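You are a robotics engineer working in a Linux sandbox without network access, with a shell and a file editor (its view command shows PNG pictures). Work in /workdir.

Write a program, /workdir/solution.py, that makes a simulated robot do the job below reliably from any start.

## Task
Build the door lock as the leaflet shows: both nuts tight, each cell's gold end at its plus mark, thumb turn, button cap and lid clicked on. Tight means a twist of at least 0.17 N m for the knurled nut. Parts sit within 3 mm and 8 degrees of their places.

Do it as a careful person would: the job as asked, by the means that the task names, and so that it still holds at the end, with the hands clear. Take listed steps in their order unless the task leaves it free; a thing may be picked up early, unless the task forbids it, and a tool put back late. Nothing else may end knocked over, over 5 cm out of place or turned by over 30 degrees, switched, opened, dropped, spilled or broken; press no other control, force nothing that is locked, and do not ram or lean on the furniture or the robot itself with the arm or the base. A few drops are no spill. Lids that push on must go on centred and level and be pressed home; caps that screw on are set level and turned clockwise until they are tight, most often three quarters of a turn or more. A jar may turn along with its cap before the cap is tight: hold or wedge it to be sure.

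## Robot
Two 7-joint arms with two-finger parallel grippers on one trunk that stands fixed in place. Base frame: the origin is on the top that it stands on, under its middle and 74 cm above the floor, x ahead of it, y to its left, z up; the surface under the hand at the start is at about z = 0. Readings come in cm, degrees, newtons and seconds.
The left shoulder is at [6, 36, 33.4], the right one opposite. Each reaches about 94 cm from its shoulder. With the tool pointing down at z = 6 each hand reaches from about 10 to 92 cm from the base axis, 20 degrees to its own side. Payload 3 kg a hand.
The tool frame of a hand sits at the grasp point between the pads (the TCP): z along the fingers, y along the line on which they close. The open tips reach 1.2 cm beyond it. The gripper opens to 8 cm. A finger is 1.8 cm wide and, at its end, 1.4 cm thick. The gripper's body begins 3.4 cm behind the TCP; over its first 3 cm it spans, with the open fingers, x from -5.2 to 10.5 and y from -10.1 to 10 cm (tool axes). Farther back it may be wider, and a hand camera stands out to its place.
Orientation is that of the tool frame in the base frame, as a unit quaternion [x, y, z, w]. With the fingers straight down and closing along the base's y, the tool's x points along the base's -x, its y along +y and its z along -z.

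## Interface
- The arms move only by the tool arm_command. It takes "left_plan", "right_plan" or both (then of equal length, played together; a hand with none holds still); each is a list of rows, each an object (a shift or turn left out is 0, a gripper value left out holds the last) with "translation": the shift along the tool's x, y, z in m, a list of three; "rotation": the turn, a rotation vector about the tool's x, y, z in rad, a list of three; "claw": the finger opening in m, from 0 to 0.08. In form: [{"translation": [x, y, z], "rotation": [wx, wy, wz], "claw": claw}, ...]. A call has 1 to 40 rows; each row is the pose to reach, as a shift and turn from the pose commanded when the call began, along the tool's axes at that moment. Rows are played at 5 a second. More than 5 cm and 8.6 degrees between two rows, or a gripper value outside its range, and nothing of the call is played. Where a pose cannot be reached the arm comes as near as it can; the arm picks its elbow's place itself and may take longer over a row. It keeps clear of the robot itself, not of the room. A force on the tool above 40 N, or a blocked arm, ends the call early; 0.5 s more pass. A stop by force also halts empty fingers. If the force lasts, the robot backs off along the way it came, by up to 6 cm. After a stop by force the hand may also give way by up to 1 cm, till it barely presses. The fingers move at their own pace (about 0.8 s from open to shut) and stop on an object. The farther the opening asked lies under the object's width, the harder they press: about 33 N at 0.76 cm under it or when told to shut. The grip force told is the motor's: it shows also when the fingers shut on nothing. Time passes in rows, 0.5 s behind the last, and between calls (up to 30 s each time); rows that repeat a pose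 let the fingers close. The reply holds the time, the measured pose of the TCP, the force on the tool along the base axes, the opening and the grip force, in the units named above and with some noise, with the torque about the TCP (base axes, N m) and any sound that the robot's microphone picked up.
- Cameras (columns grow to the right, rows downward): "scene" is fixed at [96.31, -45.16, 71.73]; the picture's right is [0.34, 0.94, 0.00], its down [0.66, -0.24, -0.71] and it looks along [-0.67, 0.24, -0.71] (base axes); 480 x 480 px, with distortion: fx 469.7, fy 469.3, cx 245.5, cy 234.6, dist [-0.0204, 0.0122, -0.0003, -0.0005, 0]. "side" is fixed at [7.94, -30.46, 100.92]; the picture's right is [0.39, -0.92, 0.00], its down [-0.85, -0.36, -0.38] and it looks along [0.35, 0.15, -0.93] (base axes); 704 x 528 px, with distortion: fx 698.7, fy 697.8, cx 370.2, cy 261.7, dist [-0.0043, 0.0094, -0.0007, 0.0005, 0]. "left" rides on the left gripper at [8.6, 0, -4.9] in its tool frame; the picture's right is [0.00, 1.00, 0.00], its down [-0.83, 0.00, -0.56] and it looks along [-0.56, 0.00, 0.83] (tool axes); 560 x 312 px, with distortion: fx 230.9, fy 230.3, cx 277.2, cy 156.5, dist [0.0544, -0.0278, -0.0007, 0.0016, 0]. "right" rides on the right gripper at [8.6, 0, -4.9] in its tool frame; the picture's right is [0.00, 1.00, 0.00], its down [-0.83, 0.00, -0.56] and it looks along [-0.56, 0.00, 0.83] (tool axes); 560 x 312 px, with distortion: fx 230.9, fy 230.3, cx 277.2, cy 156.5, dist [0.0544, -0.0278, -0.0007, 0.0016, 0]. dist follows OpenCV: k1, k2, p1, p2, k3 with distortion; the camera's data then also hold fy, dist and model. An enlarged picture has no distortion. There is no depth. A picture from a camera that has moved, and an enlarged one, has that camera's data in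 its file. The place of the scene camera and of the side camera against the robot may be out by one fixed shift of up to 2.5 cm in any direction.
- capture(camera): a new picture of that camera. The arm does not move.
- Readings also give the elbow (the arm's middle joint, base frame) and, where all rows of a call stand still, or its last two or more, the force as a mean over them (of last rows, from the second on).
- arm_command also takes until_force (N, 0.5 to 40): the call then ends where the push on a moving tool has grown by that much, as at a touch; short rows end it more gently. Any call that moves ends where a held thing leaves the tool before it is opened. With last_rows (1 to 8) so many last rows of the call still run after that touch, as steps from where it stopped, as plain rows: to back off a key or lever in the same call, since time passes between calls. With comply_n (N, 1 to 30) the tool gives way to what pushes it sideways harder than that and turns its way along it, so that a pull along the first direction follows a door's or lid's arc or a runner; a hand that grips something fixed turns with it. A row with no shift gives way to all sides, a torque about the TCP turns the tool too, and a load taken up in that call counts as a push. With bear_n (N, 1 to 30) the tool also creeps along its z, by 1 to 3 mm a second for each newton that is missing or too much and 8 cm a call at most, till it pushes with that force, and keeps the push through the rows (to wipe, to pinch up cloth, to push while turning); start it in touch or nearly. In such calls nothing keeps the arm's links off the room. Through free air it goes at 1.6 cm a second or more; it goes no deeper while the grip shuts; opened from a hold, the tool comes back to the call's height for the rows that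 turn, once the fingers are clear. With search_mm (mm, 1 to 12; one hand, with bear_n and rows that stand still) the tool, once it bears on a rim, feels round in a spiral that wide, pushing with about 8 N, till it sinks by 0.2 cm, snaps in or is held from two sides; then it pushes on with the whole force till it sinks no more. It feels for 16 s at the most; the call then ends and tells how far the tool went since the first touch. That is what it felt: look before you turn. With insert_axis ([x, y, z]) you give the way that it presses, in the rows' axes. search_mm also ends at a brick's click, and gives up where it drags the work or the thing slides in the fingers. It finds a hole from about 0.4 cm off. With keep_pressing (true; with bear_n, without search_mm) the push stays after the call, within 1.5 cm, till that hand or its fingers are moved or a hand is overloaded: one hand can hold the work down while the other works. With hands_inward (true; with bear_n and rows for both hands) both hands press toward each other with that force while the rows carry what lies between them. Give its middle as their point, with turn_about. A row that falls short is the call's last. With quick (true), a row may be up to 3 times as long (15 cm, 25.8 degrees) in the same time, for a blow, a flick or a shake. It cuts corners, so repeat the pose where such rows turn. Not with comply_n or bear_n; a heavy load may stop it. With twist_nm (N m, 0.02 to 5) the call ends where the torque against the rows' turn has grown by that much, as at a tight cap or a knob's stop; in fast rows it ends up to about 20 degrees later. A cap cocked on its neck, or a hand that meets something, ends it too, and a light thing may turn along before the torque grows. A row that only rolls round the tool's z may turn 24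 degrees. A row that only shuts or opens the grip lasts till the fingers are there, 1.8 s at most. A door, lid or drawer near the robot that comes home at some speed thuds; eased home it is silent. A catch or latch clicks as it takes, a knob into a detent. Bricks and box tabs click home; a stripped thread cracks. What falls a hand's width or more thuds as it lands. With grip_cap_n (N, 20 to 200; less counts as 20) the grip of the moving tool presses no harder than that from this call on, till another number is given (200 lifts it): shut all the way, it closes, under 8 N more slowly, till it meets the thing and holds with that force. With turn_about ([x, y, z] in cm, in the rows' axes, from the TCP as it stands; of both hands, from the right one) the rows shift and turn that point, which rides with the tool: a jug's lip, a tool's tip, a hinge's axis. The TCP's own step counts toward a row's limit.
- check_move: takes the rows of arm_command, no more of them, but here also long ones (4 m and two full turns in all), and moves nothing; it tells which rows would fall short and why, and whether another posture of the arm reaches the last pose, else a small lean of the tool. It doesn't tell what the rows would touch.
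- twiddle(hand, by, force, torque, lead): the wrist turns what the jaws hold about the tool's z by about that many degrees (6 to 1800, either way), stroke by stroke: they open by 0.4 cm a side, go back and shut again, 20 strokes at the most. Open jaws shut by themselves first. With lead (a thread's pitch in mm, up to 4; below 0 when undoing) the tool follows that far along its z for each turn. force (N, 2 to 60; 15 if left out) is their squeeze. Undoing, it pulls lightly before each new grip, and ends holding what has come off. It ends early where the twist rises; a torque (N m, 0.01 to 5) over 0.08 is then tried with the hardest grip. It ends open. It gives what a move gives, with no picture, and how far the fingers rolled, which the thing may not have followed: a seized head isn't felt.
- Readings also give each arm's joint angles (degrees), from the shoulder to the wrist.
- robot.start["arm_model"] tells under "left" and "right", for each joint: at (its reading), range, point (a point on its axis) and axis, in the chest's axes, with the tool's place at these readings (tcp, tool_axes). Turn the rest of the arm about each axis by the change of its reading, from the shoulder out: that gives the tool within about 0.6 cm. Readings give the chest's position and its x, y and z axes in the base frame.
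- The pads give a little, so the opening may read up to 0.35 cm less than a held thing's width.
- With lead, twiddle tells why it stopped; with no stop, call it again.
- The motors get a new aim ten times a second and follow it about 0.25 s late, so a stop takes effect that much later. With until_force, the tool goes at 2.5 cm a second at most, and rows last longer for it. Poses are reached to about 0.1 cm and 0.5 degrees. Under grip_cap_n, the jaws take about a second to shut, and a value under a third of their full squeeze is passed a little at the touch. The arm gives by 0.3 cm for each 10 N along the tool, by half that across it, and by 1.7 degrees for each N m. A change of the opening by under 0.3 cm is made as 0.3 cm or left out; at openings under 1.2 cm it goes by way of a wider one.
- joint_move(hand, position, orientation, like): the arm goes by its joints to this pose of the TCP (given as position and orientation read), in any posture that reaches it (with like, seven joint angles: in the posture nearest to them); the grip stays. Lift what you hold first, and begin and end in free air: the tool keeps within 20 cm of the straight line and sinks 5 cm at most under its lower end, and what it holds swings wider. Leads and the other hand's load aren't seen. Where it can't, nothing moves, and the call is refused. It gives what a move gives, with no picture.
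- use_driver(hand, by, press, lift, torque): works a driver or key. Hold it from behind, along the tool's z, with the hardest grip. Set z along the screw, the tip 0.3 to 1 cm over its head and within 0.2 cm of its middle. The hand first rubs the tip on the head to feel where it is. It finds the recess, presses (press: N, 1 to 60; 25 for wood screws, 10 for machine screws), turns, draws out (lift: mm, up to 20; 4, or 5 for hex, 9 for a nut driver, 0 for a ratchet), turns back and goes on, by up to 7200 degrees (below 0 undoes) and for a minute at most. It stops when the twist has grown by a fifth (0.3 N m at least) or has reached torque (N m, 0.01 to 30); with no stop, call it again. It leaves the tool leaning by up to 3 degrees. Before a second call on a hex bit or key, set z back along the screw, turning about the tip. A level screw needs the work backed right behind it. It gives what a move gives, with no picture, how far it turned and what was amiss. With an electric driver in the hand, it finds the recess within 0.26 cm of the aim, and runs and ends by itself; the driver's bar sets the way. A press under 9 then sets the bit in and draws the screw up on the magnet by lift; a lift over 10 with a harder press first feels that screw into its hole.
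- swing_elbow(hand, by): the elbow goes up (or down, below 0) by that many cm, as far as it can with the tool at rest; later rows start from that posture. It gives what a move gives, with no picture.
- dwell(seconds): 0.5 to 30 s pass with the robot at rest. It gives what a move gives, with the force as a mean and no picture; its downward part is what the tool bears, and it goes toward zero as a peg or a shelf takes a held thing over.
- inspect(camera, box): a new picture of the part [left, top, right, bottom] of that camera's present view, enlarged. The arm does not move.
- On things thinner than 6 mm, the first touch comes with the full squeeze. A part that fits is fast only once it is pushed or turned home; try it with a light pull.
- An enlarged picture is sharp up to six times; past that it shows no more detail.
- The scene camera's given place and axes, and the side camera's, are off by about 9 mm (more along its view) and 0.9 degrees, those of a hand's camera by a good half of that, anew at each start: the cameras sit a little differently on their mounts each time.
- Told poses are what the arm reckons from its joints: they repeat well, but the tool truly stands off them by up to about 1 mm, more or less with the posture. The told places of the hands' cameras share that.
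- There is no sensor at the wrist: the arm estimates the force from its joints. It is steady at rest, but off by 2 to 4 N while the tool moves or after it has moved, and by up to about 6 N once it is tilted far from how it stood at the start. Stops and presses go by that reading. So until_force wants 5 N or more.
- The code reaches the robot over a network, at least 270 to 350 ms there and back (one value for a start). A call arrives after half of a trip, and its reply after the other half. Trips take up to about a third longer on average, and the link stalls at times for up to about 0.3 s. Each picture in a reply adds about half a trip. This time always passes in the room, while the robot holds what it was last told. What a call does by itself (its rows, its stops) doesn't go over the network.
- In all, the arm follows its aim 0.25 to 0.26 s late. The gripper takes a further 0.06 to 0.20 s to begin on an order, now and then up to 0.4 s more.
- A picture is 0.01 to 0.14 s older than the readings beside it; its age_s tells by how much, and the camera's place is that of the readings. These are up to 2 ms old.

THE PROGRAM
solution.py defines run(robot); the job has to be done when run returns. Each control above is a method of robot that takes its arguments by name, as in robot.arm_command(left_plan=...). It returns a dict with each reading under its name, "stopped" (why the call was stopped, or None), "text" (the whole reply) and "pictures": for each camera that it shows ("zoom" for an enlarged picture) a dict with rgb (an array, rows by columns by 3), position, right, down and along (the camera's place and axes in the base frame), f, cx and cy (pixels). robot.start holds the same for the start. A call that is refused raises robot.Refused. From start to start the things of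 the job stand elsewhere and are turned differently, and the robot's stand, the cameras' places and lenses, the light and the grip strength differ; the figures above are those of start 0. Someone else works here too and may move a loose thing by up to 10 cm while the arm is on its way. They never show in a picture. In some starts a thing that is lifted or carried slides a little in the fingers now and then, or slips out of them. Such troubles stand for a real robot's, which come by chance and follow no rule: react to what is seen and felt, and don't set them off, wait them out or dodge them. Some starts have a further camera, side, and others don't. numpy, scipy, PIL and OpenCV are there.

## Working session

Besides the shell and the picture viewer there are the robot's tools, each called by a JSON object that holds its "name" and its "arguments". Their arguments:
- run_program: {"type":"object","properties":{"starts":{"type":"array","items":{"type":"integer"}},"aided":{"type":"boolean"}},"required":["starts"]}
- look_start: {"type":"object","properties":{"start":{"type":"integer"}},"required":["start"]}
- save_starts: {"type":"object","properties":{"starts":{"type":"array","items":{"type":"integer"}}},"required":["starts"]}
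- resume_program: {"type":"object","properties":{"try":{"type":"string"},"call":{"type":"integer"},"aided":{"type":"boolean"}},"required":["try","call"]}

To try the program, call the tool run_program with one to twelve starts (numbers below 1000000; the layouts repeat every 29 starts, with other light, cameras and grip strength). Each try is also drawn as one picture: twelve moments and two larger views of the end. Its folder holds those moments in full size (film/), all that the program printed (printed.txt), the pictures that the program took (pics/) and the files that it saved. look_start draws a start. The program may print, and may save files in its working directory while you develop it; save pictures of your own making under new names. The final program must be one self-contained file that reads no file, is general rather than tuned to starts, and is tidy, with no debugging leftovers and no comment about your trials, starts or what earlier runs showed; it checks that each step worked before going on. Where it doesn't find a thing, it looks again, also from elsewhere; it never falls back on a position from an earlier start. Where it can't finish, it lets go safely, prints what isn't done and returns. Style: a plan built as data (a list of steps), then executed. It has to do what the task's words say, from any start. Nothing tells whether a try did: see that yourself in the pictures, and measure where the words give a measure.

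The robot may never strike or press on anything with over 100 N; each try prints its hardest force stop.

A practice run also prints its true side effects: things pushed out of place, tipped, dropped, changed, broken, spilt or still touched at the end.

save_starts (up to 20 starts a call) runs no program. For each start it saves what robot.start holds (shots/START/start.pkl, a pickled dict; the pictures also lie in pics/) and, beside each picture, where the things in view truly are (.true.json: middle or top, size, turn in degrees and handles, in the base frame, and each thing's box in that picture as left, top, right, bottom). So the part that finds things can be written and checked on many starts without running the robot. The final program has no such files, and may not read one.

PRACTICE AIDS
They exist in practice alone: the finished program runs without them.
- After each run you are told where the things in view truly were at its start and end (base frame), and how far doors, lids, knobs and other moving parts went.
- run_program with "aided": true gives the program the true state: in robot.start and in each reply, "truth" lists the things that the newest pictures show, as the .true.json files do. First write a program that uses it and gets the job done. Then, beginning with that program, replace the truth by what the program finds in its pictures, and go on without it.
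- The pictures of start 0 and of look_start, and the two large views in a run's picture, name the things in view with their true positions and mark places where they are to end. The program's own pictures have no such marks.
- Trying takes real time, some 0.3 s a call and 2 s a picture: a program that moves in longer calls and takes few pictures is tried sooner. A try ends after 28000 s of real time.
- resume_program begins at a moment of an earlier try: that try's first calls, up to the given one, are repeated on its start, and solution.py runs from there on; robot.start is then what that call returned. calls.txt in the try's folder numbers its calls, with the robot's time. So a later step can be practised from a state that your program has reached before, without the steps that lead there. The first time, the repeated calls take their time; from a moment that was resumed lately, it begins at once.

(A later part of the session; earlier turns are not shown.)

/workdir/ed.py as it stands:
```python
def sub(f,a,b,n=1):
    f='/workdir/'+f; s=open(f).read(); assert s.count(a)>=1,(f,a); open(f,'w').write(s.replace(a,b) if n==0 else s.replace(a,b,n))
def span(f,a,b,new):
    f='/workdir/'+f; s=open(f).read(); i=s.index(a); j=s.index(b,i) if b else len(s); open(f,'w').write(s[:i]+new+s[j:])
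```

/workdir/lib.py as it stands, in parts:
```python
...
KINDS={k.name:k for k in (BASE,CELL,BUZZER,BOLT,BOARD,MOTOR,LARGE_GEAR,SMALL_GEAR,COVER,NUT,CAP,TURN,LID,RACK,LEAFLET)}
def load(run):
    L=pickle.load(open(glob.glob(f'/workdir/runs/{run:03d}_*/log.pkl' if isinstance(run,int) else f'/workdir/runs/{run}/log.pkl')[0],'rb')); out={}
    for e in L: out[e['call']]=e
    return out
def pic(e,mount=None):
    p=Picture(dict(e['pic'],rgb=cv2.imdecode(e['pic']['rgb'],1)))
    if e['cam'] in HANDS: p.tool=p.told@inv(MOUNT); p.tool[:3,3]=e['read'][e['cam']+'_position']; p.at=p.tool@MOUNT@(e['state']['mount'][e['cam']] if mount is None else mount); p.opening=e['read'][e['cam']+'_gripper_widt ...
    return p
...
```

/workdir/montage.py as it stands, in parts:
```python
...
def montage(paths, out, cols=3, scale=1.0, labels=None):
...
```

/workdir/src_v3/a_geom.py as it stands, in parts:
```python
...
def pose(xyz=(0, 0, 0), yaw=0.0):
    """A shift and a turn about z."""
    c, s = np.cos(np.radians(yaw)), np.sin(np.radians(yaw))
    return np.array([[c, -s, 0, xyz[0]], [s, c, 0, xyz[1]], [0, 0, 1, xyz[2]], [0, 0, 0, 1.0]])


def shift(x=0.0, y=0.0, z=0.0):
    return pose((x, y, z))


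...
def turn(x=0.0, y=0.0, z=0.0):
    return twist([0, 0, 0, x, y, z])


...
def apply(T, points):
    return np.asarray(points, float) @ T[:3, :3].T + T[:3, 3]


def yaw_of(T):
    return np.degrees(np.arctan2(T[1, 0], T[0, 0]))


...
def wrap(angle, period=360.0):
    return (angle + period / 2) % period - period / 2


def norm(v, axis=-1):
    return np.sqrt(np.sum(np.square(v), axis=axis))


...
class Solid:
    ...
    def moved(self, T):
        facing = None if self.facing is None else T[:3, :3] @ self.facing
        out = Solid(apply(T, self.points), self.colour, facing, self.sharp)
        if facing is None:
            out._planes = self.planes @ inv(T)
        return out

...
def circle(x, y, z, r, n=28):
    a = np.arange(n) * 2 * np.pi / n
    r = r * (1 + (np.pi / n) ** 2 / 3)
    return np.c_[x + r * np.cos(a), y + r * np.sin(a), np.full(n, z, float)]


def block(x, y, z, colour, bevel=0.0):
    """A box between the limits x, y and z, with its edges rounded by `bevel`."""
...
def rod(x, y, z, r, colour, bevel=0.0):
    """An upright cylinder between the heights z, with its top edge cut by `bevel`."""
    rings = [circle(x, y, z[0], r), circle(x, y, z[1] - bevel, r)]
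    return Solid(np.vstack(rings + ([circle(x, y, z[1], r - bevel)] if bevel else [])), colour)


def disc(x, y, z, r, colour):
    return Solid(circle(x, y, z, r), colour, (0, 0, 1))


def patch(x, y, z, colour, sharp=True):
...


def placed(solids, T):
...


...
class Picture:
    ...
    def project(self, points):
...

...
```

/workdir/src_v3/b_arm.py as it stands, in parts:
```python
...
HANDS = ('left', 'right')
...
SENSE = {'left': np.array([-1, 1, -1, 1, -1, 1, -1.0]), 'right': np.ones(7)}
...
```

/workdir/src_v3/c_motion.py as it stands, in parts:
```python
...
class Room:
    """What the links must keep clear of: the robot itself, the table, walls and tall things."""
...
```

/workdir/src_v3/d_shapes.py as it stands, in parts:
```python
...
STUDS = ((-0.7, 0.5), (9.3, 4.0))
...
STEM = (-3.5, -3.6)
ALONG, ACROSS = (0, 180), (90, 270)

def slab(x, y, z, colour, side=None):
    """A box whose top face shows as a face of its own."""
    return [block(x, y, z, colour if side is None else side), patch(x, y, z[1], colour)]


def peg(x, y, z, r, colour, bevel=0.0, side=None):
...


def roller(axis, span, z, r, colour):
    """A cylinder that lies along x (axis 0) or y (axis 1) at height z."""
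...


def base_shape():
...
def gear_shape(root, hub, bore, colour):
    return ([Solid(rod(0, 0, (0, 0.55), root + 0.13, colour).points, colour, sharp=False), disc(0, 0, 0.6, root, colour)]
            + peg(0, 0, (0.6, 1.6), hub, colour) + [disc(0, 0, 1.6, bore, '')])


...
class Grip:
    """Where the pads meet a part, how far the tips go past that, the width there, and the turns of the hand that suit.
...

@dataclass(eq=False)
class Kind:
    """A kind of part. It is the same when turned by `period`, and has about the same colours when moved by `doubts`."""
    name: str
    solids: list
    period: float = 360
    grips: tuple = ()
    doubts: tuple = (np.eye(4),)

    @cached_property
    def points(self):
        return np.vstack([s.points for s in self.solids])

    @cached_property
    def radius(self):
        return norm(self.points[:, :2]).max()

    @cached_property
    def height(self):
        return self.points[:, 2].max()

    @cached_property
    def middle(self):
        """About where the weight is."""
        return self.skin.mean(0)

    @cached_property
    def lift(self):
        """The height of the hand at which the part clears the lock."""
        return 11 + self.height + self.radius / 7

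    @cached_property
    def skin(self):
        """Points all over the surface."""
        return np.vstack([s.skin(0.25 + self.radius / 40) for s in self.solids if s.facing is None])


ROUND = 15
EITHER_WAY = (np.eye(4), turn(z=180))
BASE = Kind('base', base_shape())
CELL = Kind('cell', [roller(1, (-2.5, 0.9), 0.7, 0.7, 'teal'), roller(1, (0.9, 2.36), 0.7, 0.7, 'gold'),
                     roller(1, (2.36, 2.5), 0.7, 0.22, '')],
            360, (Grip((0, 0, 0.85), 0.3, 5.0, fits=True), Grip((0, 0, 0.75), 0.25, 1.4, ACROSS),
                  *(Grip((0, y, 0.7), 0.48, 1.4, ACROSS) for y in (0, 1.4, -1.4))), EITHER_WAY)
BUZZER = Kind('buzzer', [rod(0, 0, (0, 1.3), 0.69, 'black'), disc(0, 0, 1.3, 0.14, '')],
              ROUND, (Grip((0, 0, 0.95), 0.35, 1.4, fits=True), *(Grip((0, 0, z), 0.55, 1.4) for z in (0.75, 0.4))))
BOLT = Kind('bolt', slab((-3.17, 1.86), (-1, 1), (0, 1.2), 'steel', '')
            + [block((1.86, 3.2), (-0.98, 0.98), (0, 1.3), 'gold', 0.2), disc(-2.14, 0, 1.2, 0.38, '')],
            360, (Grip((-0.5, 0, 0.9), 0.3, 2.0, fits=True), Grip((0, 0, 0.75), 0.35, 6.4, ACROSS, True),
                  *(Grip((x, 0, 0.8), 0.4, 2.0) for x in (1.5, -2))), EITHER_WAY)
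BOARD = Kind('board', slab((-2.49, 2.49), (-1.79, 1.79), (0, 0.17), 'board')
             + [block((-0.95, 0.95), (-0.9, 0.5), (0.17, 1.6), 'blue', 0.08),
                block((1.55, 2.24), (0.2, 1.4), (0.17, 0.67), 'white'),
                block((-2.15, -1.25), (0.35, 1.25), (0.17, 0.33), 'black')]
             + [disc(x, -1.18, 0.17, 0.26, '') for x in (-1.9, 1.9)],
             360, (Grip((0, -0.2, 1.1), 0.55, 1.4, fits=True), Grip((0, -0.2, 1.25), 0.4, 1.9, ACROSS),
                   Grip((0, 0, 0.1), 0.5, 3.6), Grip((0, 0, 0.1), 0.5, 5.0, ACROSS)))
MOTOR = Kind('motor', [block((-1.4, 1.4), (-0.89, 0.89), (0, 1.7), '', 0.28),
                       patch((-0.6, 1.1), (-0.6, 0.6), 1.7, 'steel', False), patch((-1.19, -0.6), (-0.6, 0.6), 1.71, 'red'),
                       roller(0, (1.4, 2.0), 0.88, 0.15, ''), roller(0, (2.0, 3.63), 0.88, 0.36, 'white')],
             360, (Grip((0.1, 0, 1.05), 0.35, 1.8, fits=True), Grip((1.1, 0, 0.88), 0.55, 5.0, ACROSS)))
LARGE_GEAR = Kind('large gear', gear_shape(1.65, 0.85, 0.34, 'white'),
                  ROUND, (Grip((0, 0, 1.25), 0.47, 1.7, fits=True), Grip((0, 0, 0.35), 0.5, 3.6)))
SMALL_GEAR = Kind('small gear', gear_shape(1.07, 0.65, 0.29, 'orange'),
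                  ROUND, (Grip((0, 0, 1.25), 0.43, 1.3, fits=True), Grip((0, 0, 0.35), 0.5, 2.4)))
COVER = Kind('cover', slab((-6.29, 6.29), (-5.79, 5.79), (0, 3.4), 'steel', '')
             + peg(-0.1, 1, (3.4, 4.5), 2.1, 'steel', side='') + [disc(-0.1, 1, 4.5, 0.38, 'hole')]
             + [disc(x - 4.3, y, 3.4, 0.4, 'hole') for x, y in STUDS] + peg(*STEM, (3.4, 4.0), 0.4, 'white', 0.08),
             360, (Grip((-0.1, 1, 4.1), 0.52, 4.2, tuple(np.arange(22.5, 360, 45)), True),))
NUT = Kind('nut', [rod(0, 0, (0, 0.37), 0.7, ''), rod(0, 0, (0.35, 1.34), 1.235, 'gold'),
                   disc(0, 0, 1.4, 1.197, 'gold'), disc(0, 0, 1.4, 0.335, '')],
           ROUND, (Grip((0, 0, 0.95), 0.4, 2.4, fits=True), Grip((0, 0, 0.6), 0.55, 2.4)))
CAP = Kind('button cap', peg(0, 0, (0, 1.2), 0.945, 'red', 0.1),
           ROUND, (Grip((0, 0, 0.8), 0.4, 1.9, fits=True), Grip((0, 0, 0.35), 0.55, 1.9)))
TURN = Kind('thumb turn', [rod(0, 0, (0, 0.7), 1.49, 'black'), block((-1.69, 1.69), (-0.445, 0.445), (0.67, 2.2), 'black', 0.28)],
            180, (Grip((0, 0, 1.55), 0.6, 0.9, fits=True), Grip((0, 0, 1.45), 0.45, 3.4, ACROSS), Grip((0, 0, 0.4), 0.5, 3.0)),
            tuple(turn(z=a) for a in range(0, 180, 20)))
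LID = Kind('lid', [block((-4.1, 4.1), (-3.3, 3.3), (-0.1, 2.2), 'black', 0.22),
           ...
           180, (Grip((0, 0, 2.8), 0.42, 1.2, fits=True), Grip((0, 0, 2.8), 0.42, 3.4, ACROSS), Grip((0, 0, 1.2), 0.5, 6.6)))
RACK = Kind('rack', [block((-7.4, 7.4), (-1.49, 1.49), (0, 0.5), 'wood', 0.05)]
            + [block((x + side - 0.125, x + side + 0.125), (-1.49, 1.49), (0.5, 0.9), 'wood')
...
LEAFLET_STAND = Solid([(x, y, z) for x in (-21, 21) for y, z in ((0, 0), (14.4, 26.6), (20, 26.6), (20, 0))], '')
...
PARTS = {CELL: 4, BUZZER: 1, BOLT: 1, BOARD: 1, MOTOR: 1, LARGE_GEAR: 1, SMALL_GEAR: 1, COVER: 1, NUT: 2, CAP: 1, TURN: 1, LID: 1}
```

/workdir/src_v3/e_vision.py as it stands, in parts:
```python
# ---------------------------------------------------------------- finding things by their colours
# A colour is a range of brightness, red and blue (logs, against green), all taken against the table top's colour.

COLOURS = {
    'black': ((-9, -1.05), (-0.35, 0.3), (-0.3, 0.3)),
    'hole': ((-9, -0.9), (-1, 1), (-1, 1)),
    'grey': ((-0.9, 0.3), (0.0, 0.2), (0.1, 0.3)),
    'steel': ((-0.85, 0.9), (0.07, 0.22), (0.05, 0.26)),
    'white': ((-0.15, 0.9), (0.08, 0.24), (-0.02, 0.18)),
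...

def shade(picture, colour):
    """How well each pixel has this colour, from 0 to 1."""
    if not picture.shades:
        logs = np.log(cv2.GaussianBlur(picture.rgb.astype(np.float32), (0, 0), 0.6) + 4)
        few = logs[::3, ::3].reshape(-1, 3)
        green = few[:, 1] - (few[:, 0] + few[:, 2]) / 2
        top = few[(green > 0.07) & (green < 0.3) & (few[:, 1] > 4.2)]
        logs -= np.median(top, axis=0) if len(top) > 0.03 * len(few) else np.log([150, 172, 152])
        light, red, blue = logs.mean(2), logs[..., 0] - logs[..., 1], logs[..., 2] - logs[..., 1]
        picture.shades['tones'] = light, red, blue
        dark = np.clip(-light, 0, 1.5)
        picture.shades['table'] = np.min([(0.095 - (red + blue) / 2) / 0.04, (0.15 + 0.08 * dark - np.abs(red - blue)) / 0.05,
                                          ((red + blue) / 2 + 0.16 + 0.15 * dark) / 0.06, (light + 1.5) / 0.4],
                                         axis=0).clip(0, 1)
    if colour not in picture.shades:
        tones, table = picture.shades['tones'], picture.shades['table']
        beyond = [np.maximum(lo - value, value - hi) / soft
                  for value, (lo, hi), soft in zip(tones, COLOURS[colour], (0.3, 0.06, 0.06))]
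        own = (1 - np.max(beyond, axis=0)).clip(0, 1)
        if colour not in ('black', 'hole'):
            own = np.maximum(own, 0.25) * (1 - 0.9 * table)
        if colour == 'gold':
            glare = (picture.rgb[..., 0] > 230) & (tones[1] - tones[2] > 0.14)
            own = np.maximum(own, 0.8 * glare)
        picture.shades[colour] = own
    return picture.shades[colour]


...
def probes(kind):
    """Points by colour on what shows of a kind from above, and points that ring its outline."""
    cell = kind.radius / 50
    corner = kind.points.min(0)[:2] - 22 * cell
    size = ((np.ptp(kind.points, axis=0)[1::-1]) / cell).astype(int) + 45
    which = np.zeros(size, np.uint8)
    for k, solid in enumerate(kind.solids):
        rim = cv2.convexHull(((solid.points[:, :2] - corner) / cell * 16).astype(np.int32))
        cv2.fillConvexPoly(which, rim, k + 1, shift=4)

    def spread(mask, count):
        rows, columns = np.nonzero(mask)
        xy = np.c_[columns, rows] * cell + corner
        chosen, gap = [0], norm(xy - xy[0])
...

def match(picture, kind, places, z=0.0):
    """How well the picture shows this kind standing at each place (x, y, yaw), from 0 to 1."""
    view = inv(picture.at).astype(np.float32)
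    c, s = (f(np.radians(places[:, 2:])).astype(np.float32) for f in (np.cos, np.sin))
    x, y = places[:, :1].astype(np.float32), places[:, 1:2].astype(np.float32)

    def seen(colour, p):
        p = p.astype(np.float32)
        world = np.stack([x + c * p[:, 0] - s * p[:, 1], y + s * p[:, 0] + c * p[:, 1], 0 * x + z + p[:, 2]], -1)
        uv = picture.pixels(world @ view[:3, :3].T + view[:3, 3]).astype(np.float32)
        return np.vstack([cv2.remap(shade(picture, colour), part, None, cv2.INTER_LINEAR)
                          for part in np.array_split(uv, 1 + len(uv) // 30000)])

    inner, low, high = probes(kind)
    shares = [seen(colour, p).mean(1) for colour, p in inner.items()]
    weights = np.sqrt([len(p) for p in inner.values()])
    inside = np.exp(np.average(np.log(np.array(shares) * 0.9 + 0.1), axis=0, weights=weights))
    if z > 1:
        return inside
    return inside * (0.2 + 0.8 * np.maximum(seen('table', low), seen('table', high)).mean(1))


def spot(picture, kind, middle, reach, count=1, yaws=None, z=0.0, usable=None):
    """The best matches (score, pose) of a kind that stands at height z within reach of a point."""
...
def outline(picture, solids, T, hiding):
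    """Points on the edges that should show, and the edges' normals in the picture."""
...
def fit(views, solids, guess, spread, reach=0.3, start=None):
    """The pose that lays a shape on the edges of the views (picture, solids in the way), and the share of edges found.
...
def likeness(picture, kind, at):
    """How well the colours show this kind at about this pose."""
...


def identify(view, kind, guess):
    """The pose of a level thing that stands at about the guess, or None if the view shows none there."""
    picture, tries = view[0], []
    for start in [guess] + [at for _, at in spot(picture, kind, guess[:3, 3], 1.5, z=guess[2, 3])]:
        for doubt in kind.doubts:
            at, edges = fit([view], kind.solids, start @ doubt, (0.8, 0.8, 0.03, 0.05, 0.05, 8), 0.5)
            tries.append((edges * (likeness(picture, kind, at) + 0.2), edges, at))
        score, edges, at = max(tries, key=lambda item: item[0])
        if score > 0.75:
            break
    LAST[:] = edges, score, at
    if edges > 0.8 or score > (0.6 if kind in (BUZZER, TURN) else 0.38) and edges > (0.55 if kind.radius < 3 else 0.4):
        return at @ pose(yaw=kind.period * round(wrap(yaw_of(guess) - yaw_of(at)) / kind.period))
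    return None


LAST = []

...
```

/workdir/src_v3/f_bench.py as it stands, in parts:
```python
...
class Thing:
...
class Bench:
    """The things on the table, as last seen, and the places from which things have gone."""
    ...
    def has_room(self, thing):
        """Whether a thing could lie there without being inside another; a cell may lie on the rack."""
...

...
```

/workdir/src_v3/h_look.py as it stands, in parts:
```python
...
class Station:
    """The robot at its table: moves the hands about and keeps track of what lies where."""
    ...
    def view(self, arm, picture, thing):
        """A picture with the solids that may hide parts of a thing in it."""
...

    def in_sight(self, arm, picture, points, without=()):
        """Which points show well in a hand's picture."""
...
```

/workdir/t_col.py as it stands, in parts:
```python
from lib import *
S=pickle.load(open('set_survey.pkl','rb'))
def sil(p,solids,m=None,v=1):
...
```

View /workdir/view/a.png

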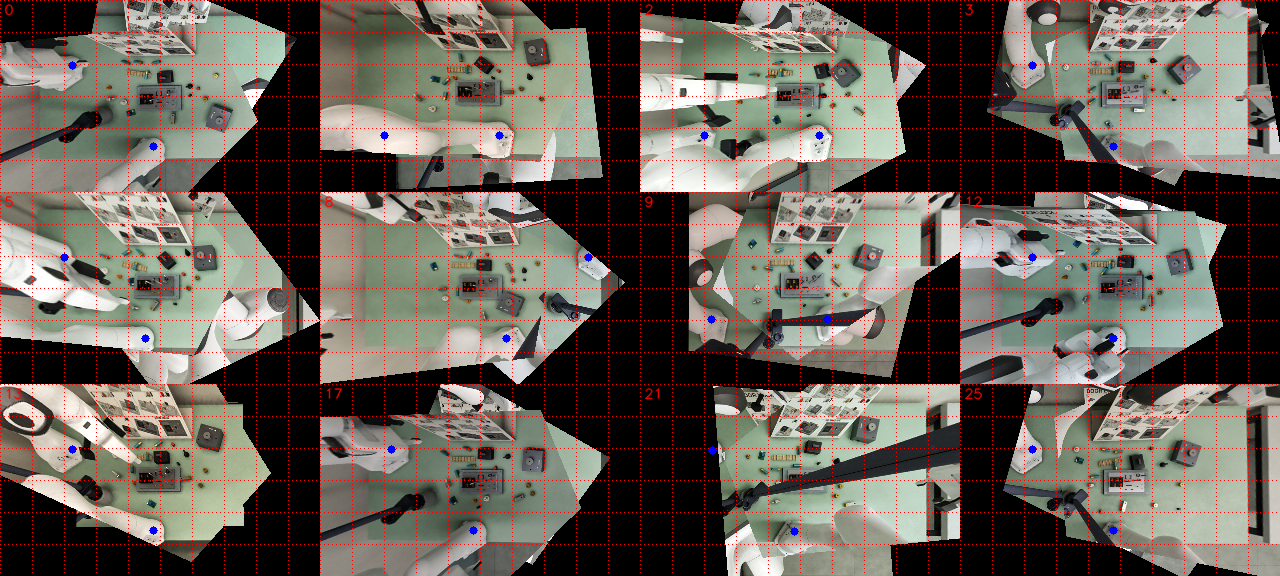

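```bash
cd /workdir && python - <<'E'
from ed import *
# ---- shapes
span('src/d_shapes.py','@dataclass(eq=False)\nclass Kind:','    @cached_property\n    def points','''@dataclass(eq=False)
class Kind:
    """A kind of part. It is the same when turned by `period`, and has about the same colours when moved by `doubts`.

    `falls` are the turns in which it may come to rest after a fall. Each makes a Kind of its own: the same `part`,
    moved by `rest`.
    """
    name: str
    solids: list
    period: float = 360
    grips: tuple = ()
    doubts: tuple = (np.eye(4),)
    falls: tuple = ()
    part: 'Kind' = None
    rest: np.ndarray = None

    def __post_init__(self):
        if self.part is None:
            self.part, self.rest = self, np.eye(4)

    @cached_property
    def lies(self):
        """The part upright and in each way that it may lie after a fall."""
        return [self, *map(self.fallen, self.falls)]

    def fallen(self, fall):
        rest = shift(*-apply(fall, self.middle)[:2], -apply(fall, self.points)[:, 2].min()) @ fall
        grips = []
        for grip in self.grips:
            ways = [(rest @ pose(yaw=yaw + more))[:3, 1] for yaw in grip.yaws for more in range(0, 360, max(self.period, 90))]
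            yaws = {round(np.degrees(np.arctan2(-x, y))) % 360 for x, y, z in ways if abs(z) < 0.1}
            grips.append(Grip(apply(rest, grip.centre), grip.depth, grip.width, tuple(sorted(yaws))))
        period = self.period if fall is OVER else 360
        return Kind(self.name, placed(self.solids, rest), period, tuple(grip for grip in grips if grip.yaws),
                    tuple(turn(z=yaw) for yaw in range(0, period, 30)), part=self, rest=rest)

''')
sub('src/d_shapes.py','''def slab(x, y, z, colour, side=None):''','''def underside(mark):
    return mark.moved(turn(x=180))


def slab(x, y, z, colour, side=None):''')
sub('src/d_shapes.py','''            + peg(0, 0, (0.6, 1.6), hub, colour) + [disc(0, 0, 1.6, bore, '')])''','''            + peg(0, 0, (0.6, 1.6), hub, colour) + [disc(0, 0, 1.6, bore, '')]
            + [underside(disc(0, 0, 0, root, colour)), underside(disc(0, 0, 0, bore, ''))])''')
span('src/d_shapes.py','ROUND = 15\n','RACK = Kind(','''ROUND = 15
EITHER_WAY = (np.eye(4), turn(z=180))
SIDE, OVER = turn(x=90), turn(x=180)
BASE = Kind('base', base_shape())
CELL = Kind('cell', [roller(1, (-2.5, 0.9), 0.7, 0.7, 'teal'), roller(1, (0.9, 2.36), 0.7, 0.7, 'gold'),
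                     roller(1, (2.36, 2.5), 0.7, 0.22, '')],
            360, (Grip((0, 0, 0.85), 0.3, 5.0, fits=True), Grip((0, 0, 0.75), 0.25, 1.4, ACROSS),
                  *(Grip((0, y, 0.7), 0.48, 1.4, ACROSS) for y in (0, 1.4, -1.4))), EITHER_WAY, (SIDE,))
BUZZER = Kind('buzzer', [*peg(0, 0, (0, 1.3), 0.69, 'dark'), disc(0, 0, 1.3, 0.14, ''), underside(disc(0, 0, 0, 0.69, 'dark'))],
              ROUND, (Grip((0, 0, 0.95), 0.35, 1.4, fits=True), *(Grip((0, 0, z), 0.55, 1.4) for z in (0.75, 0.4))),
              falls=(SIDE, OVER))
BOLT = Kind('bolt', slab((-3.17, 1.86), (-1, 1), (0, 1.2), 'steel')
            + [block((1.86, 3.2), (-0.98, 0.98), (0, 1.3), 'gold', 0.2), disc(-2.14, 0, 1.2, 0.38, ''),
               underside(disc(-2.14, 0, 0, 0.38, ''))],
            360, (Grip((-0.5, 0, 0.9), 0.3, 2.0, fits=True), Grip((0, 0, 0.75), 0.35, 6.4, ACROSS, True),
                  *(Grip((x, 0, 0.8), 0.4, 2.0) for x in (1.5, -2))), EITHER_WAY, (SIDE, turn(y=90), turn(y=-90)))
BOARD = Kind('board', slab((-2.49, 2.49), (-1.79, 1.79), (0, 0.17), 'board')
             + [block((-0.95, 0.95), (-0.9, 0.5), (0.17, 1.6), 'blue', 0.08),
                block((1.55, 2.24), (0.2, 1.4), (0.17, 0.67), 'white'),
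                block((-2.15, -1.25), (0.35, 1.25), (0.17, 0.33), 'black')]
             + [mark for x in (-1.9, 1.9) for mark in (disc(x, -1.18, 0.17, 0.26, ''), underside(disc(x, 1.18, 0, 0.26, '')))],
             360, (Grip((0, -0.2, 1.1), 0.55, 1.4, fits=True), Grip((0, -0.2, 1.25), 0.4, 1.9, ACROSS),
                   Grip((0, 0, 0.1), 0.5, 3.6), Grip((0, 0, 0.1), 0.5, 5.0, ACROSS)),
             falls=(OVER, turn(x=-145), turn(x=123)))
MOTOR = Kind('motor', [block((-1.4, 1.4), (-0.89, 0.89), (0, 1.7), 'steel', 0.28), patch((-1.19, -0.6), (-0.6, 0.6), 1.71, 'red'),
                       roller(0, (1.4, 2.0), 0.88, 0.15, ''), roller(0, (2.0, 3.63), 0.88, 0.36, 'white')],
             360, (Grip((0.1, 0, 1.05), 0.35, 1.8, fits=True), Grip((1.1, 0, 0.88), 0.55, 5.0, ACROSS),
                   Grip((0, 0, 0.85), 0.55, 1.8)), falls=(SIDE, turn(x=-90), OVER, turn(y=-90)))
LARGE_GEAR = Kind('large gear', gear_shape(1.65, 0.85, 0.34, 'white'),
                  ROUND, (Grip((0, 0, 1.25), 0.47, 1.7, fits=True), Grip((0, 0, 0.35), 0.5, 3.1)),
                  falls=(SIDE, turn(x=128), OVER))
SMALL_GEAR = Kind('small gear', gear_shape(1.07, 0.65, 0.29, 'orange'),
                  ROUND, (Grip((0, 0, 1.25), 0.43, 1.3, fits=True), Grip((0, 0, 0.35), 0.5, 2.1)), falls=(turn(x=112), OVER))
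COVER = Kind('cover', slab((-6.29, 6.29), (-5.79, 5.79), (0, 3.4), 'steel', '')
             + peg(-0.1, 1, (3.4, 4.5), 2.1, 'steel', side='') + [disc(-0.1, 1, 4.5, 0.38, 'hole')]
             + [disc(x - 4.3, y, 3.4, 0.4, 'hole') for x, y in STUDS] + peg(*STEM, (3.4, 4.0), 0.4, 'white', 0.08),
             360, (Grip((-0.1, 1, 4.1), 0.52, 4.2, tuple(np.arange(22.5, 360, 45)), True),))
NUT = Kind('nut', [rod(0, 0, (0, 0.37), 0.7, 'gold'), rod(0, 0, (0.35, 1.34), 1.235, 'gold'),
                   disc(0, 0, 1.4, 1.197, 'gold'), disc(0, 0, 1.4, 0.335, ''),
                   *map(underside, (disc(0, 0, -0.35, 1.197, 'gold'), disc(0, 0, 0, 0.7, 'gold'), disc(0, 0, 0, 0.335, '')))],
           ROUND, (Grip((0, 0, 0.95), 0.4, 2.4, fits=True), Grip((0, 0, 0.6), 0.55, 2.4)), falls=(SIDE, OVER))
CAP = Kind('button cap', peg(0, 0, (0, 1.2), 0.945, 'red', 0.1)
           + [underside(disc(0, 0, 0, 0.945, 'red')), underside(disc(0, 0, 0, 0.44, ''))],
           ROUND, (Grip((0, 0, 0.8), 0.4, 1.9, fits=True), Grip((0, 0, 0.35), 0.55, 1.9)), falls=(turn(x=84), OVER))
TURN = Kind('thumb turn', [rod(0, 0, (0, 0.7), 1.49, 'black'), block((-1.69, 1.69), (-0.445, 0.445), (0.67, 2.2), 'black', 0.28),
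                           underside(disc(0, 0, 0, 0.36, ''))],
            180, (Grip((0, 0, 1.55), 0.6, 0.9, fits=True), Grip((0, 0, 1.45), 0.45, 3.4, ACROSS), Grip((0, 0, 0.4), 0.5, 2.9)),
            tuple(turn(z=a) for a in range(0, 180, 20)), (turn(x=122), turn(y=77), OVER))
LID = Kind('lid', [block((-4.1, 4.1), (-3.3, 3.3), (-0.1, 2.2), 'black', 0.22),
                   block((-1.77, 1.77), (-0.6, 0.6), (1.95, 3.2), 'grey', 0.28)],
           180, (Grip((0, 0, 2.8), 0.42, 1.2, fits=True), Grip((0, 0, 2.8), 0.42, 3.4, ACROSS), Grip((0, 0, 1.2), 0.5, 6.6)),
           falls=(SIDE, turn(y=90), turn(x=160), OVER))
''')
# ---- vision
sub('src/e_vision.py',"""    'hole': (""","""    'dark': ((-9, -0.3), (-0.35, 0.3), (-0.3, 0.3)),
    'hole': (""")
sub('src/e_vision.py',"""    'steel': ((-0.85, 0.9), (0.07, 0.22), (0.05, 0.26)),""","""    'steel': ((-0.85, 0.9), (0.02, 0.22), (0.03, 0.26)),""")
span('src/e_vision.py',"        dark = np.clip(-light, 0, 1.5)","    if colour not in picture.shades:","""        dark = np.clip(-light, 0, 1.5)
        pale = (red + blue) / 2 - np.interp(light, *TABLE_PALENESS)
        picture.shades['table'] = np.min([(0.07 - pale) / 0.03, (pale + 0.09 + 0.08 * dark) / 0.04, (light + 1.4) / 0.4,
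                                          (0.12 + 0.06 * dark - np.abs(red - blue + 0.015)) / 0.04], axis=0).clip(0, 1)
""")
sub('src/e_vision.py',"""

def shade(picture, colour):""","""TABLE_PALENESS = ((-1.5, -0.8, -0.3, 0, 0.35), (-0.1, -0.065, -0.035, 0, 0.07))


def shade(picture, colour):""")
sub('src/e_vision.py',"""all taken against the table top's colour.
""","""all taken against the table top's colour.
# The table top itself is greener in shadow and paler where it shines.
""")
span('src/e_vision.py',"    which = np.zeros(size, np.uint8)","def match(",'''    grid = np.stack(np.meshgrid(*map(np.arange, size[::-1])), -1) * cell + corner
    which, top = np.zeros(size, np.uint8), np.zeros(size)
    for k, solid in enumerate(kind.solids):
        up = solid.planes if solid.facing is None else np.array([np.r_[solid.facing, -solid.facing @ solid.points[0]]])
        up = up[up[:, 2] > 0.05]
        rim = cv2.convexHull(((solid.points[:, :2] - corner) / cell * 16).astype(np.int32))
        height = np.min(-(grid @ up[:, :2].T + up[:, 3]) / up[:, 2], axis=-1, initial=99)
        shows = (cv2.fillConvexPoly(0 * which, rim, 1, shift=4) > 0) & (height > top - 0.02) & (height < 99)
        which[shows], top[shows] = k + 1, height[shows]
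    surface = np.dstack([grid, top])

    def spread(mask, count):
        cells = np.argwhere(mask)
        chosen, gap = [0], norm(cells - cells[0])
        while len(chosen) < min(count, len(cells)):
            chosen.append(gap.argmax())
            gap = np.minimum(gap, norm(cells - cells[chosen[-1]]))
        return tuple(cells[chosen].T)

    inner = {}
    for colour in sorted({s.colour for s in kind.solids} - {''}):
        mask = np.isin(which, [k + 1 for k, s in enumerate(kind.solids) if s.colour == colour])
        depth = ndimage.distance_transform_edt(mask) * cell
        if depth.max() > 0.15:
            count = int(np.clip(np.sqrt(mask.sum()) / 2.5, 4, 30))
            inner[colour] = surface[spread(depth >= min(0.15 + kind.radius / 30, 0.6 * depth.max()), count)]
    away, nearest = ndimage.distance_transform_edt(which == 0, return_indices=True)
    ring = spread(np.abs(away - min(0.25 / cell + 2, 20)) < 1, 24)
    return inner, surface[ring], np.c_[grid[ring], top[tuple(nearest)][ring]]


''')
span('src/e_vision.py',"def identify(view, kind, guess):","LAST = []",'''def identify(view, kinds, guess):
    """Which of the kinds the view shows at about the guess, and its level pose; None if it shows none of them.

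    The guess is that of the first kind. Among those that fit, the one that accounts for the most edges wins.
    """
    picture, found = view[0], []
    for kind in kinds:
        slack = 0.05 if kind.part is kind else 4
        tries = [(0, 0, guess)]
        for start in [guess] * (kind is kinds[0]) + [at for _, at in spot(picture, kind, guess[:3, 3], 1.5, z=guess[2, 3])]:
            for doubt in kind.doubts:
                at, edges = fit([view], kind.solids, start @ doubt, (0.8, 0.8, 0.03 + slack / 40, slack, slack, 8), 0.5)
                tries.append((edges * (likeness(picture, kind, at) + 0.2), edges, at))
            if max(item[0] for item in tries) > 0.75:
                break
        score, edges, at = max(tries, key=lambda item: item[0])
        LAST.append((kind, edges, score, at, len(outline(picture, kind.solids, at, view[1])[0])))
        if edges > 0.8 or score > (0.6 if kind.part in (BUZZER, TURN) else 0.38) and edges > (0.55 if kind.radius < 3 else 0.4):
            weight = len(outline(picture, kind.solids, at, view[1])[0]) * (edges - 0.5) * score / edges
            yaw = yaw_of(guess) + wrap(yaw_of(at) - yaw_of(guess), kind.period)
            found.append((weight, kind, pose((*at[:2, 3], guess[2, 3]), yaw)))
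    return max(found, key=lambda item: item[0])[1:] if found else None


''')
E
cat > t_y.py <<'E'
from lib import *
S=pickle.load(open('set_survey.pkl','rb')); ims=[];labs=[]
for i in np.random.default_rng(int(sys.argv[1])).choice(len(S),8):
    p=pic(S[i]['e']); shade(p,'black'); m=p.shades['table'][...,None]
    ims+=[p.rgb[...,::-1].copy(),(np.repeat(255*m,3,2)).astype('u1')]; labs+=[S[i]['run'],'']
montage(ims,'view/a.png',4,.6,labs)
for k in PARTS: print(k.name,[({c:len(p) for c,p in probes(v)[0].items()},len(v.grips)) for v in k.lies])
E
python t_y.py 1
```

```text
cell [({'gold': 11, 'teal': 17}, 5), ({'gold': 30}, 4)]
buzzer [({'dark': 30}, 3), ({'dark': 28}, 3), ({'dark': 30}, 3)]
bolt [({'gold': 9, 'steel': 19}, 4), ({'gold': 7, 'steel': 15}, 1), ({'steel': 26}, 3), ({'gold': 27}, 3)]
board [({'black': 6, 'blue': 10, 'board': 23, 'white': 6}, 4), ({'board': 27}, 4), ({'board': 25}, 2), ({'blue': 6, 'board': 22}, 2)]
motor [({'red': 4, 'steel': 11, 'white': 6}, 3), ({'steel': 14, 'white': 7}, 1), ({'steel': 14, 'white': 7}, 1), ({'steel': 14, 'white': 7}, 3), ({'steel': 28, 'white': 11}, 2)]
large gear [({'white': 30}, 2), ({'white': 21}, 2), ({'white': 30}, 2), ({'white': 30}, 2)]
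small gear [({'orange': 30}, 2), ({'orange': 29}, 2), ({'orange': 30}, 2)]
cover [({'hole': 4, 'steel': 28, 'white': 4}, 1)]
nut [({'gold': 30}, 2), ({'gold': 25}, 2), ({'gold': 30}, 2)]
button cap [({'red': 30}, 2), ({'red': 29}, 2), ({'red': 30}, 2)]
thumb turn [({'black': 30}, 3), ({'black': 29}, 1), ({'black': 25}, 2), ({'black': 30}, 3)]
lid [({'black': 27, 'grey': 8}, 3), ({'black': 20, 'grey': 9}, 1), ({'black': 22, 'grey': 6}, 2), ({'black': 28}, 1), ({'black': 28}, 3)]
```

View /workdir/view/a.png

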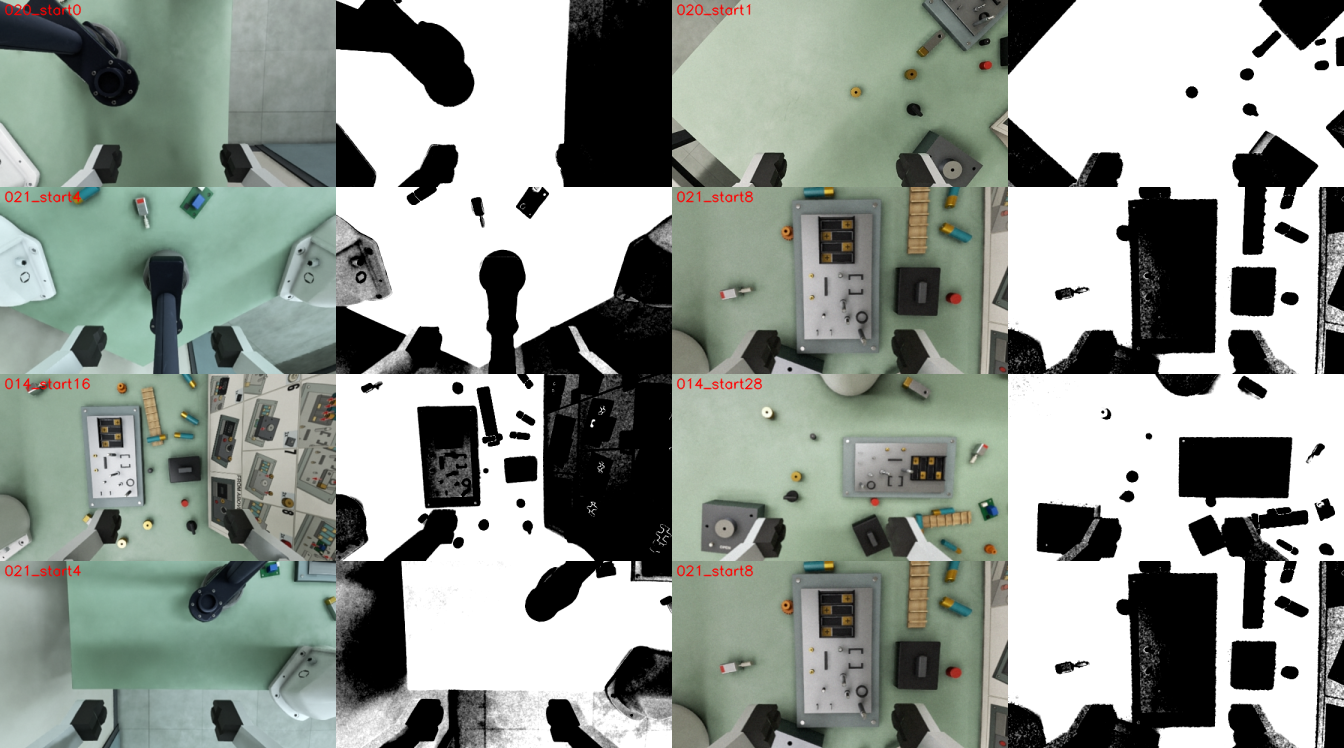

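```bash
cd /workdir && python - <<'E'
from ed import *
sub('src/e_vision.py',"""(light + 1.4) / 0.4,
                                          (0.12 + 0.06 * dark - np.abs(red - blue + 0.015)) / 0.04], axis=0).clip(0, 1)""","""(light + 1.4) / 0.4,
                                          (0.12 + 0.06 * dark - np.abs(red - blue + 0.015)) / 0.04, (0.48 - light) / 0.1],
                                         axis=0).clip(0, 1)""")
E
cat > t_rec.py <<'E'
from lib import *
S=pickle.load(open('set_survey.pkl','rb'))[int(sys.argv[1])::int(sys.argv[2])]
class A: pass
R={}; bad=[]
for d in S:
    p=pic(d['e']); st=Station.__new__(Station); st.room=Room(); st.bench=Bench()
    st.room.posture={h:np.array(d['e']['read'][h+'_joint angles'])*SENSE[h] for h in HANDS}; st.room.tall=[LEAFLET_STAND.moved(d['leaf'])]
    arm=A(); arm.name=d['e']['cam']; arm.width=p.opening
    allt=[Thing(KINDS[n],T) for n,T in d['fixed']+d['truth']]; eye=p.at[:3,3]
    if eye[2]>42: continue
    for k in PARTS:
        st.bench.things=[t for t in allt if t.kind.radius>k.radius]
        mine=[t for t in allt if t.kind is k and st.shows(arm,p,t)>.8]
        if not mine: continue
        hits=[(s,at) for s,at in spot(p,k,eye,1.3*eye[2],PARTS[k]+5,usable=lambda P:st.in_sight(arm,p,P)) if st.bench.has_room(Thing(k,at)) and st.shows(arm,p,Thing(k,at))>.75]
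        true=[any(t.kind is k and norm(t.xy-at[:2,3])<1.5 for t in allt) for s,at in hits]
        for t in mine:
            i=next((i for i,(s,at) in enumerate(hits) if norm(t.xy-at[:2,3])<1.5),None)
            r=(0,9) if i is None else (hits[i][0],sum(not x for x in true[:i]))
            R.setdefault(k.name,[]).append((*r,sum(s>.36 and not x for (s,_),x in zip(hits,true))))
            if r[0]<.42 or r[1]>1: bad.append((d['run'],d['e']['call'],k.name,np.round(r,2).tolist(),p.project(t.at[:3,3]).round().tolist()))
for n,v in R.items():
    v=np.array(v); print(f'{n:11} n {len(v)} score pct {np.percentile(v[:,0],[2,10,50]).round(2)} ok {np.mean((v[:,0]>.36)&(v[:,1]<3)):.3f} false>.36 {v[:,2].mean():.2f}')
pickle.dump(bad,open(f'bad{sys.argv[1]}.pkl','wb')); print(len(bad))
E
time (python t_rec.py 0 4 > o1.txt & python t_rec.py 1 4 > o2.txt; wait); cat o1.txt o2.txt
cat > t_bad.py <<'E'
from lib import *
S={(d['run'],d['e']['call']):d for d in pickle.load(open('set_survey.pkl','rb'))}; ims=[];labs=[]
for r,c,n,sc,uv in (pickle.load(open('bad0.pkl','rb'))+pickle.load(open('bad1.pkl','rb')))[:48]:
    p=pic(S[r,c]['e']); shade(p,'black'); z=3 if n not in('cover','lid') else 1; f=lambda a:cv2.resize(cv2.getRectSubPix(a,(108//z,108//z),tuple(uv)),None,fx=z,fy=z)
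    ims.append(np.hstack([f(p.rgb[...,::-1].copy()),f(np.repeat(255*p.shades['table'][...,None],3,2).astype('u1'))])); labs.append(f'{n[:6]} {sc} {r[9:]}:{c}')
montage(ims,'view/a.png',6,1,labs)
E
python t_bad.py
```

```text
cell        n 117 score pct [0.58 0.65 0.9 ] ok 1.000 false>.36 1.97
buzzer      n 34 score pct [0.48 0.81 0.91] ok 0.882 false>.36 2.26
button cap  n 29 score pct [0.61 0.75 0.94] ok 1.000 false>.36 0.07
lid         n 32 score pct [0.54 0.78 0.89] ok 1.000 false>.36 4.44
board       n 26 score pct [0.48 0.52 0.78] ok 1.000 false>.36 0.00
motor       n 21 score pct [0.29 0.79 0.92] ok 0.952 false>.36 0.00
large gear  n 24 score pct [0.5  0.56 0.83] ok 1.000 false>.36 1.25
small gear  n 26 score pct [0.46 0.62 0.77] ok 0.962 false>.36 0.00
nut         n 39 score pct [0.  0.  0.9] ok 0.846 false>.36 0.08
thumb turn  n 20 score pct [0.52 0.69 0.96] ok 0.950 false>.36 0.80
bolt        n 27 score pct [0.41 0.79 0.95] ok 0.963 false>.36 3.04
cover       n 5 score pct [0.67 0.68 0.93] ok 1.000 false>.36 4.00
16
cell        n 94 score pct [0.58 0.64 0.9 ] ok 1.000 false>.36 1.93
buzzer      n 42 score pct [0.   0.79 0.93] ok 0.881 false>.36 2.00
button cap  n 33 score pct [0.7  0.79 0.95] ok 1.000 false>.36 0.03
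lid         n 36 score pct [0.61 0.76 0.95] ok 1.000 false>.36 4.03
bolt        n 27 score pct [0.54 0.58 0.92] ok 1.000 false>.36 2.04
nut         n 54 score pct [0.38 0.66 0.98] ok 0.981 false>.36 0.06
thumb turn  n 26 score pct [0.27 0.68 0.92] ok 0.923 false>.36 0.85
large gear  n 15 score pct [0.55 0.7  0.84] ok 1.000 false>.36 1.27
motor       n 23 score pct [0.71 0.8  0.88] ok 1.000 false>.36 0.00
cover       n 11 score pct [0.   0.   0.65] ok 0.818 false>.36 3.27
board       n 20 score pct [0.16 0.45 0.7 ] ok 0.950 false>.36 0.00
small gear  n 18 score pct [0.6  0.66 0.8 ] ok 1.000 false>.36 0.00
14
real	0m44.805s
user	1m26.573s
sys	0m1.885s
```

View /workdir/view/a.png

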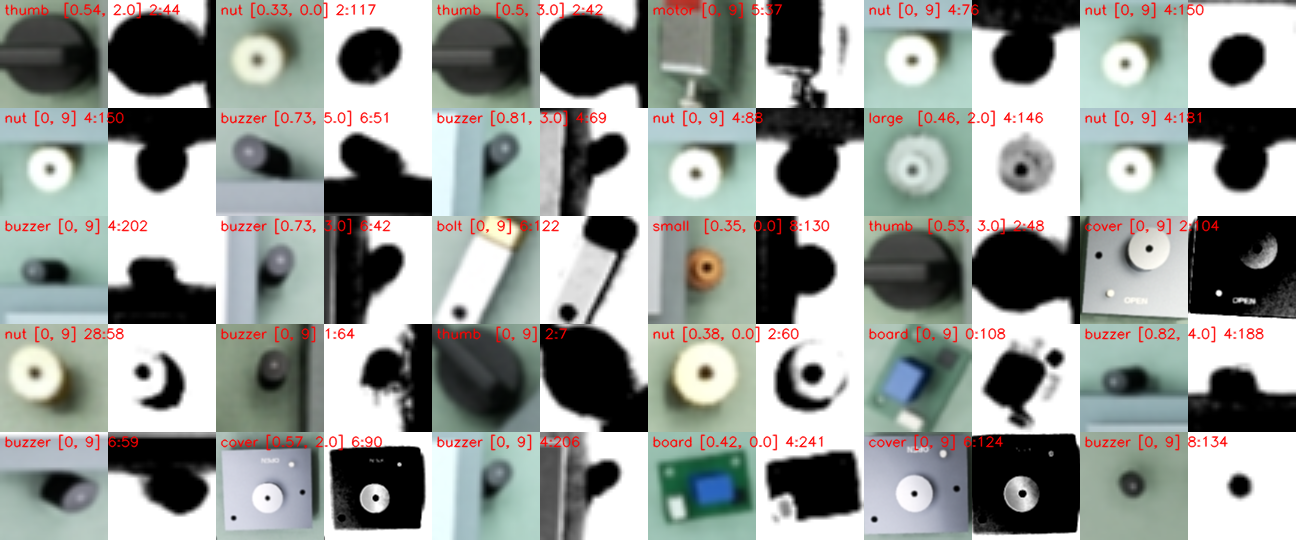

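```bash
cd /workdir && python - <<'E'
from ed import *
sub('src/e_vision.py',"""(0.48 - light) / 0.1],
                                         axis=0).clip(0, 1)""","""(0.48 - light) / 0.1,
                                          1 - glare], axis=0).clip(0, 1)""")
sub('src/e_vision.py',"""        picture.shades['tones'] = light, red, blue
""","""        glare = picture.shades['glare'] = ((picture.rgb[..., 0] - 228.0) / 12).clip(0, 1)
        picture.shades['tones'] = light, red, blue
""")
sub('src/e_vision.py',"""        if colour == 'gold':
            glare = (picture.rgb[..., 0] > 230) & (tones[1] - tones[2] > 0.14)
            own = np.maximum(own, 0.8 * glare)
""","""        if colour in ('gold', 'steel', 'white'):
            warm = colour == 'gold' and tones[1] - tones[2] > 0.14
            own = np.maximum(own, picture.shades['glare'] * (0.6 + 0.25 * warm))
""")
sub('t_rec.py',"        for t in mine:","        FH+=[(d['run'],d['e']['call'],k.name,round(s,2),p.project(at[:3,3]+[0,0,k.height/2]).round().tolist()) for (s,at),x in zip(hits,true) if not x and s>.45]\n        for t in mine:")
sub('t_rec.py',"R={};","FH=[]; R={};")
sub('t_rec.py',"pickle.dump(bad,","pickle.dump(FH,open(f'fh{sys.argv[1]}.pkl','wb')); pickle.dump(bad,")
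E
(python t_rec.py 0 4 > o1.txt & python t_rec.py 1 4 > o2.txt; wait); paste <(sort o1.txt) <(sort o2.txt | cut -c12-)
cat > t_fh.py <<'E'
from lib import *
S={(d['run'],d['e']['call']):d for d in pickle.load(open('set_survey.pkl','rb'))}; ims=[];labs=[]
F=pickle.load(open('fh0.pkl','rb'))+pickle.load(open('fh1.pkl','rb')); rng=np.random.default_rng(0)
for name in ('buzzer','buzzer','lid','cover','bolt','cell','large gear','thumb turn'):
  G=[f for f in F if f[2]==name]
  for i in rng.permutation(len(G))[:12]:
    r,c,n,sc,uv=G[i]; p=pic(S[r,c]['e']); z=2 if n not in('cover','lid') else 1; f=lambda a:cv2.resize(cv2.getRectSubPix(a,(108//z,108//z),tuple(uv)),None,fx=z,fy=z)
    im=f(p.rgb[...,::-1].copy()); cv2.circle(im,(54,54),2,(255,0,255),-1); ims.append(im); labs.append(f'{n[:4]} {sc}')
montage(ims,'view/a.png',12,1,labs)
E
python t_fh.py
```

```text
8	
board       n 26 score pct [0.48 0.52 0.78] ok 1.000 false>.36 0.00	 n 20 score pct [0.16 0.45 0.72] ok 0.950 false>.36 0.00
bolt        n 27 score pct [0.75 0.8  0.97] ok 1.000 false>.36 3.19	 n 27 score pct [0.62 0.79 0.93] ok 1.000 false>.36 2.41
button cap  n 29 score pct [0.61 0.75 0.94] ok 1.000 false>.36 0.07	 n 33 score pct [0.7  0.79 0.95] ok 1.000 false>.36 0.03
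buzzer      n 34 score pct [0.48 0.81 0.91] ok 0.882 false>.36 2.29	 n 42 score pct [0.   0.79 0.93] ok 0.881 false>.36 2.00
cell        n 117 score pct [0.58 0.65 0.9 ] ok 1.000 false>.36 1.97	 n 94 score pct [0.58 0.64 0.9 ] ok 1.000 false>.36 1.93
cover       n 5 score pct [0.67 0.68 0.94] ok 1.000 false>.36 4.00	 n 11 score pct [0.12 0.59 0.67] ok 0.909 false>.36 3.45
large gear  n 24 score pct [0.5  0.57 0.84] ok 1.000 false>.36 1.21	 n 15 score pct [0.55 0.7  0.84] ok 1.000 false>.36 1.27
lid         n 32 score pct [0.54 0.78 0.89] ok 1.000 false>.36 4.44	 n 36 score pct [0.61 0.76 0.95] ok 1.000 false>.36 4.06
motor       n 21 score pct [0.75 0.84 0.93] ok 1.000 false>.36 0.00	 n 23 score pct [0.71 0.8  0.88] ok 1.000 false>.36 0.00
nut         n 39 score pct [0.52 0.55 0.9 ] ok 1.000 false>.36 0.05	 n 54 score pct [0.63 0.76 0.98] ok 1.000 false>.36 0.11
small gear  n 26 score pct [0.46 0.62 0.77] ok 0.962 false>.36 0.00	 n 18 score pct [0.6  0.66 0.8 ] ok 1.000 false>.36 0.00
thumb turn  n 20 score pct [0.52 0.69 0.96] ok 0.950 false>.36 0.80	 n 26 score pct [0.27 0.68 0.92] ok 0.923 false>.36 0.85
```

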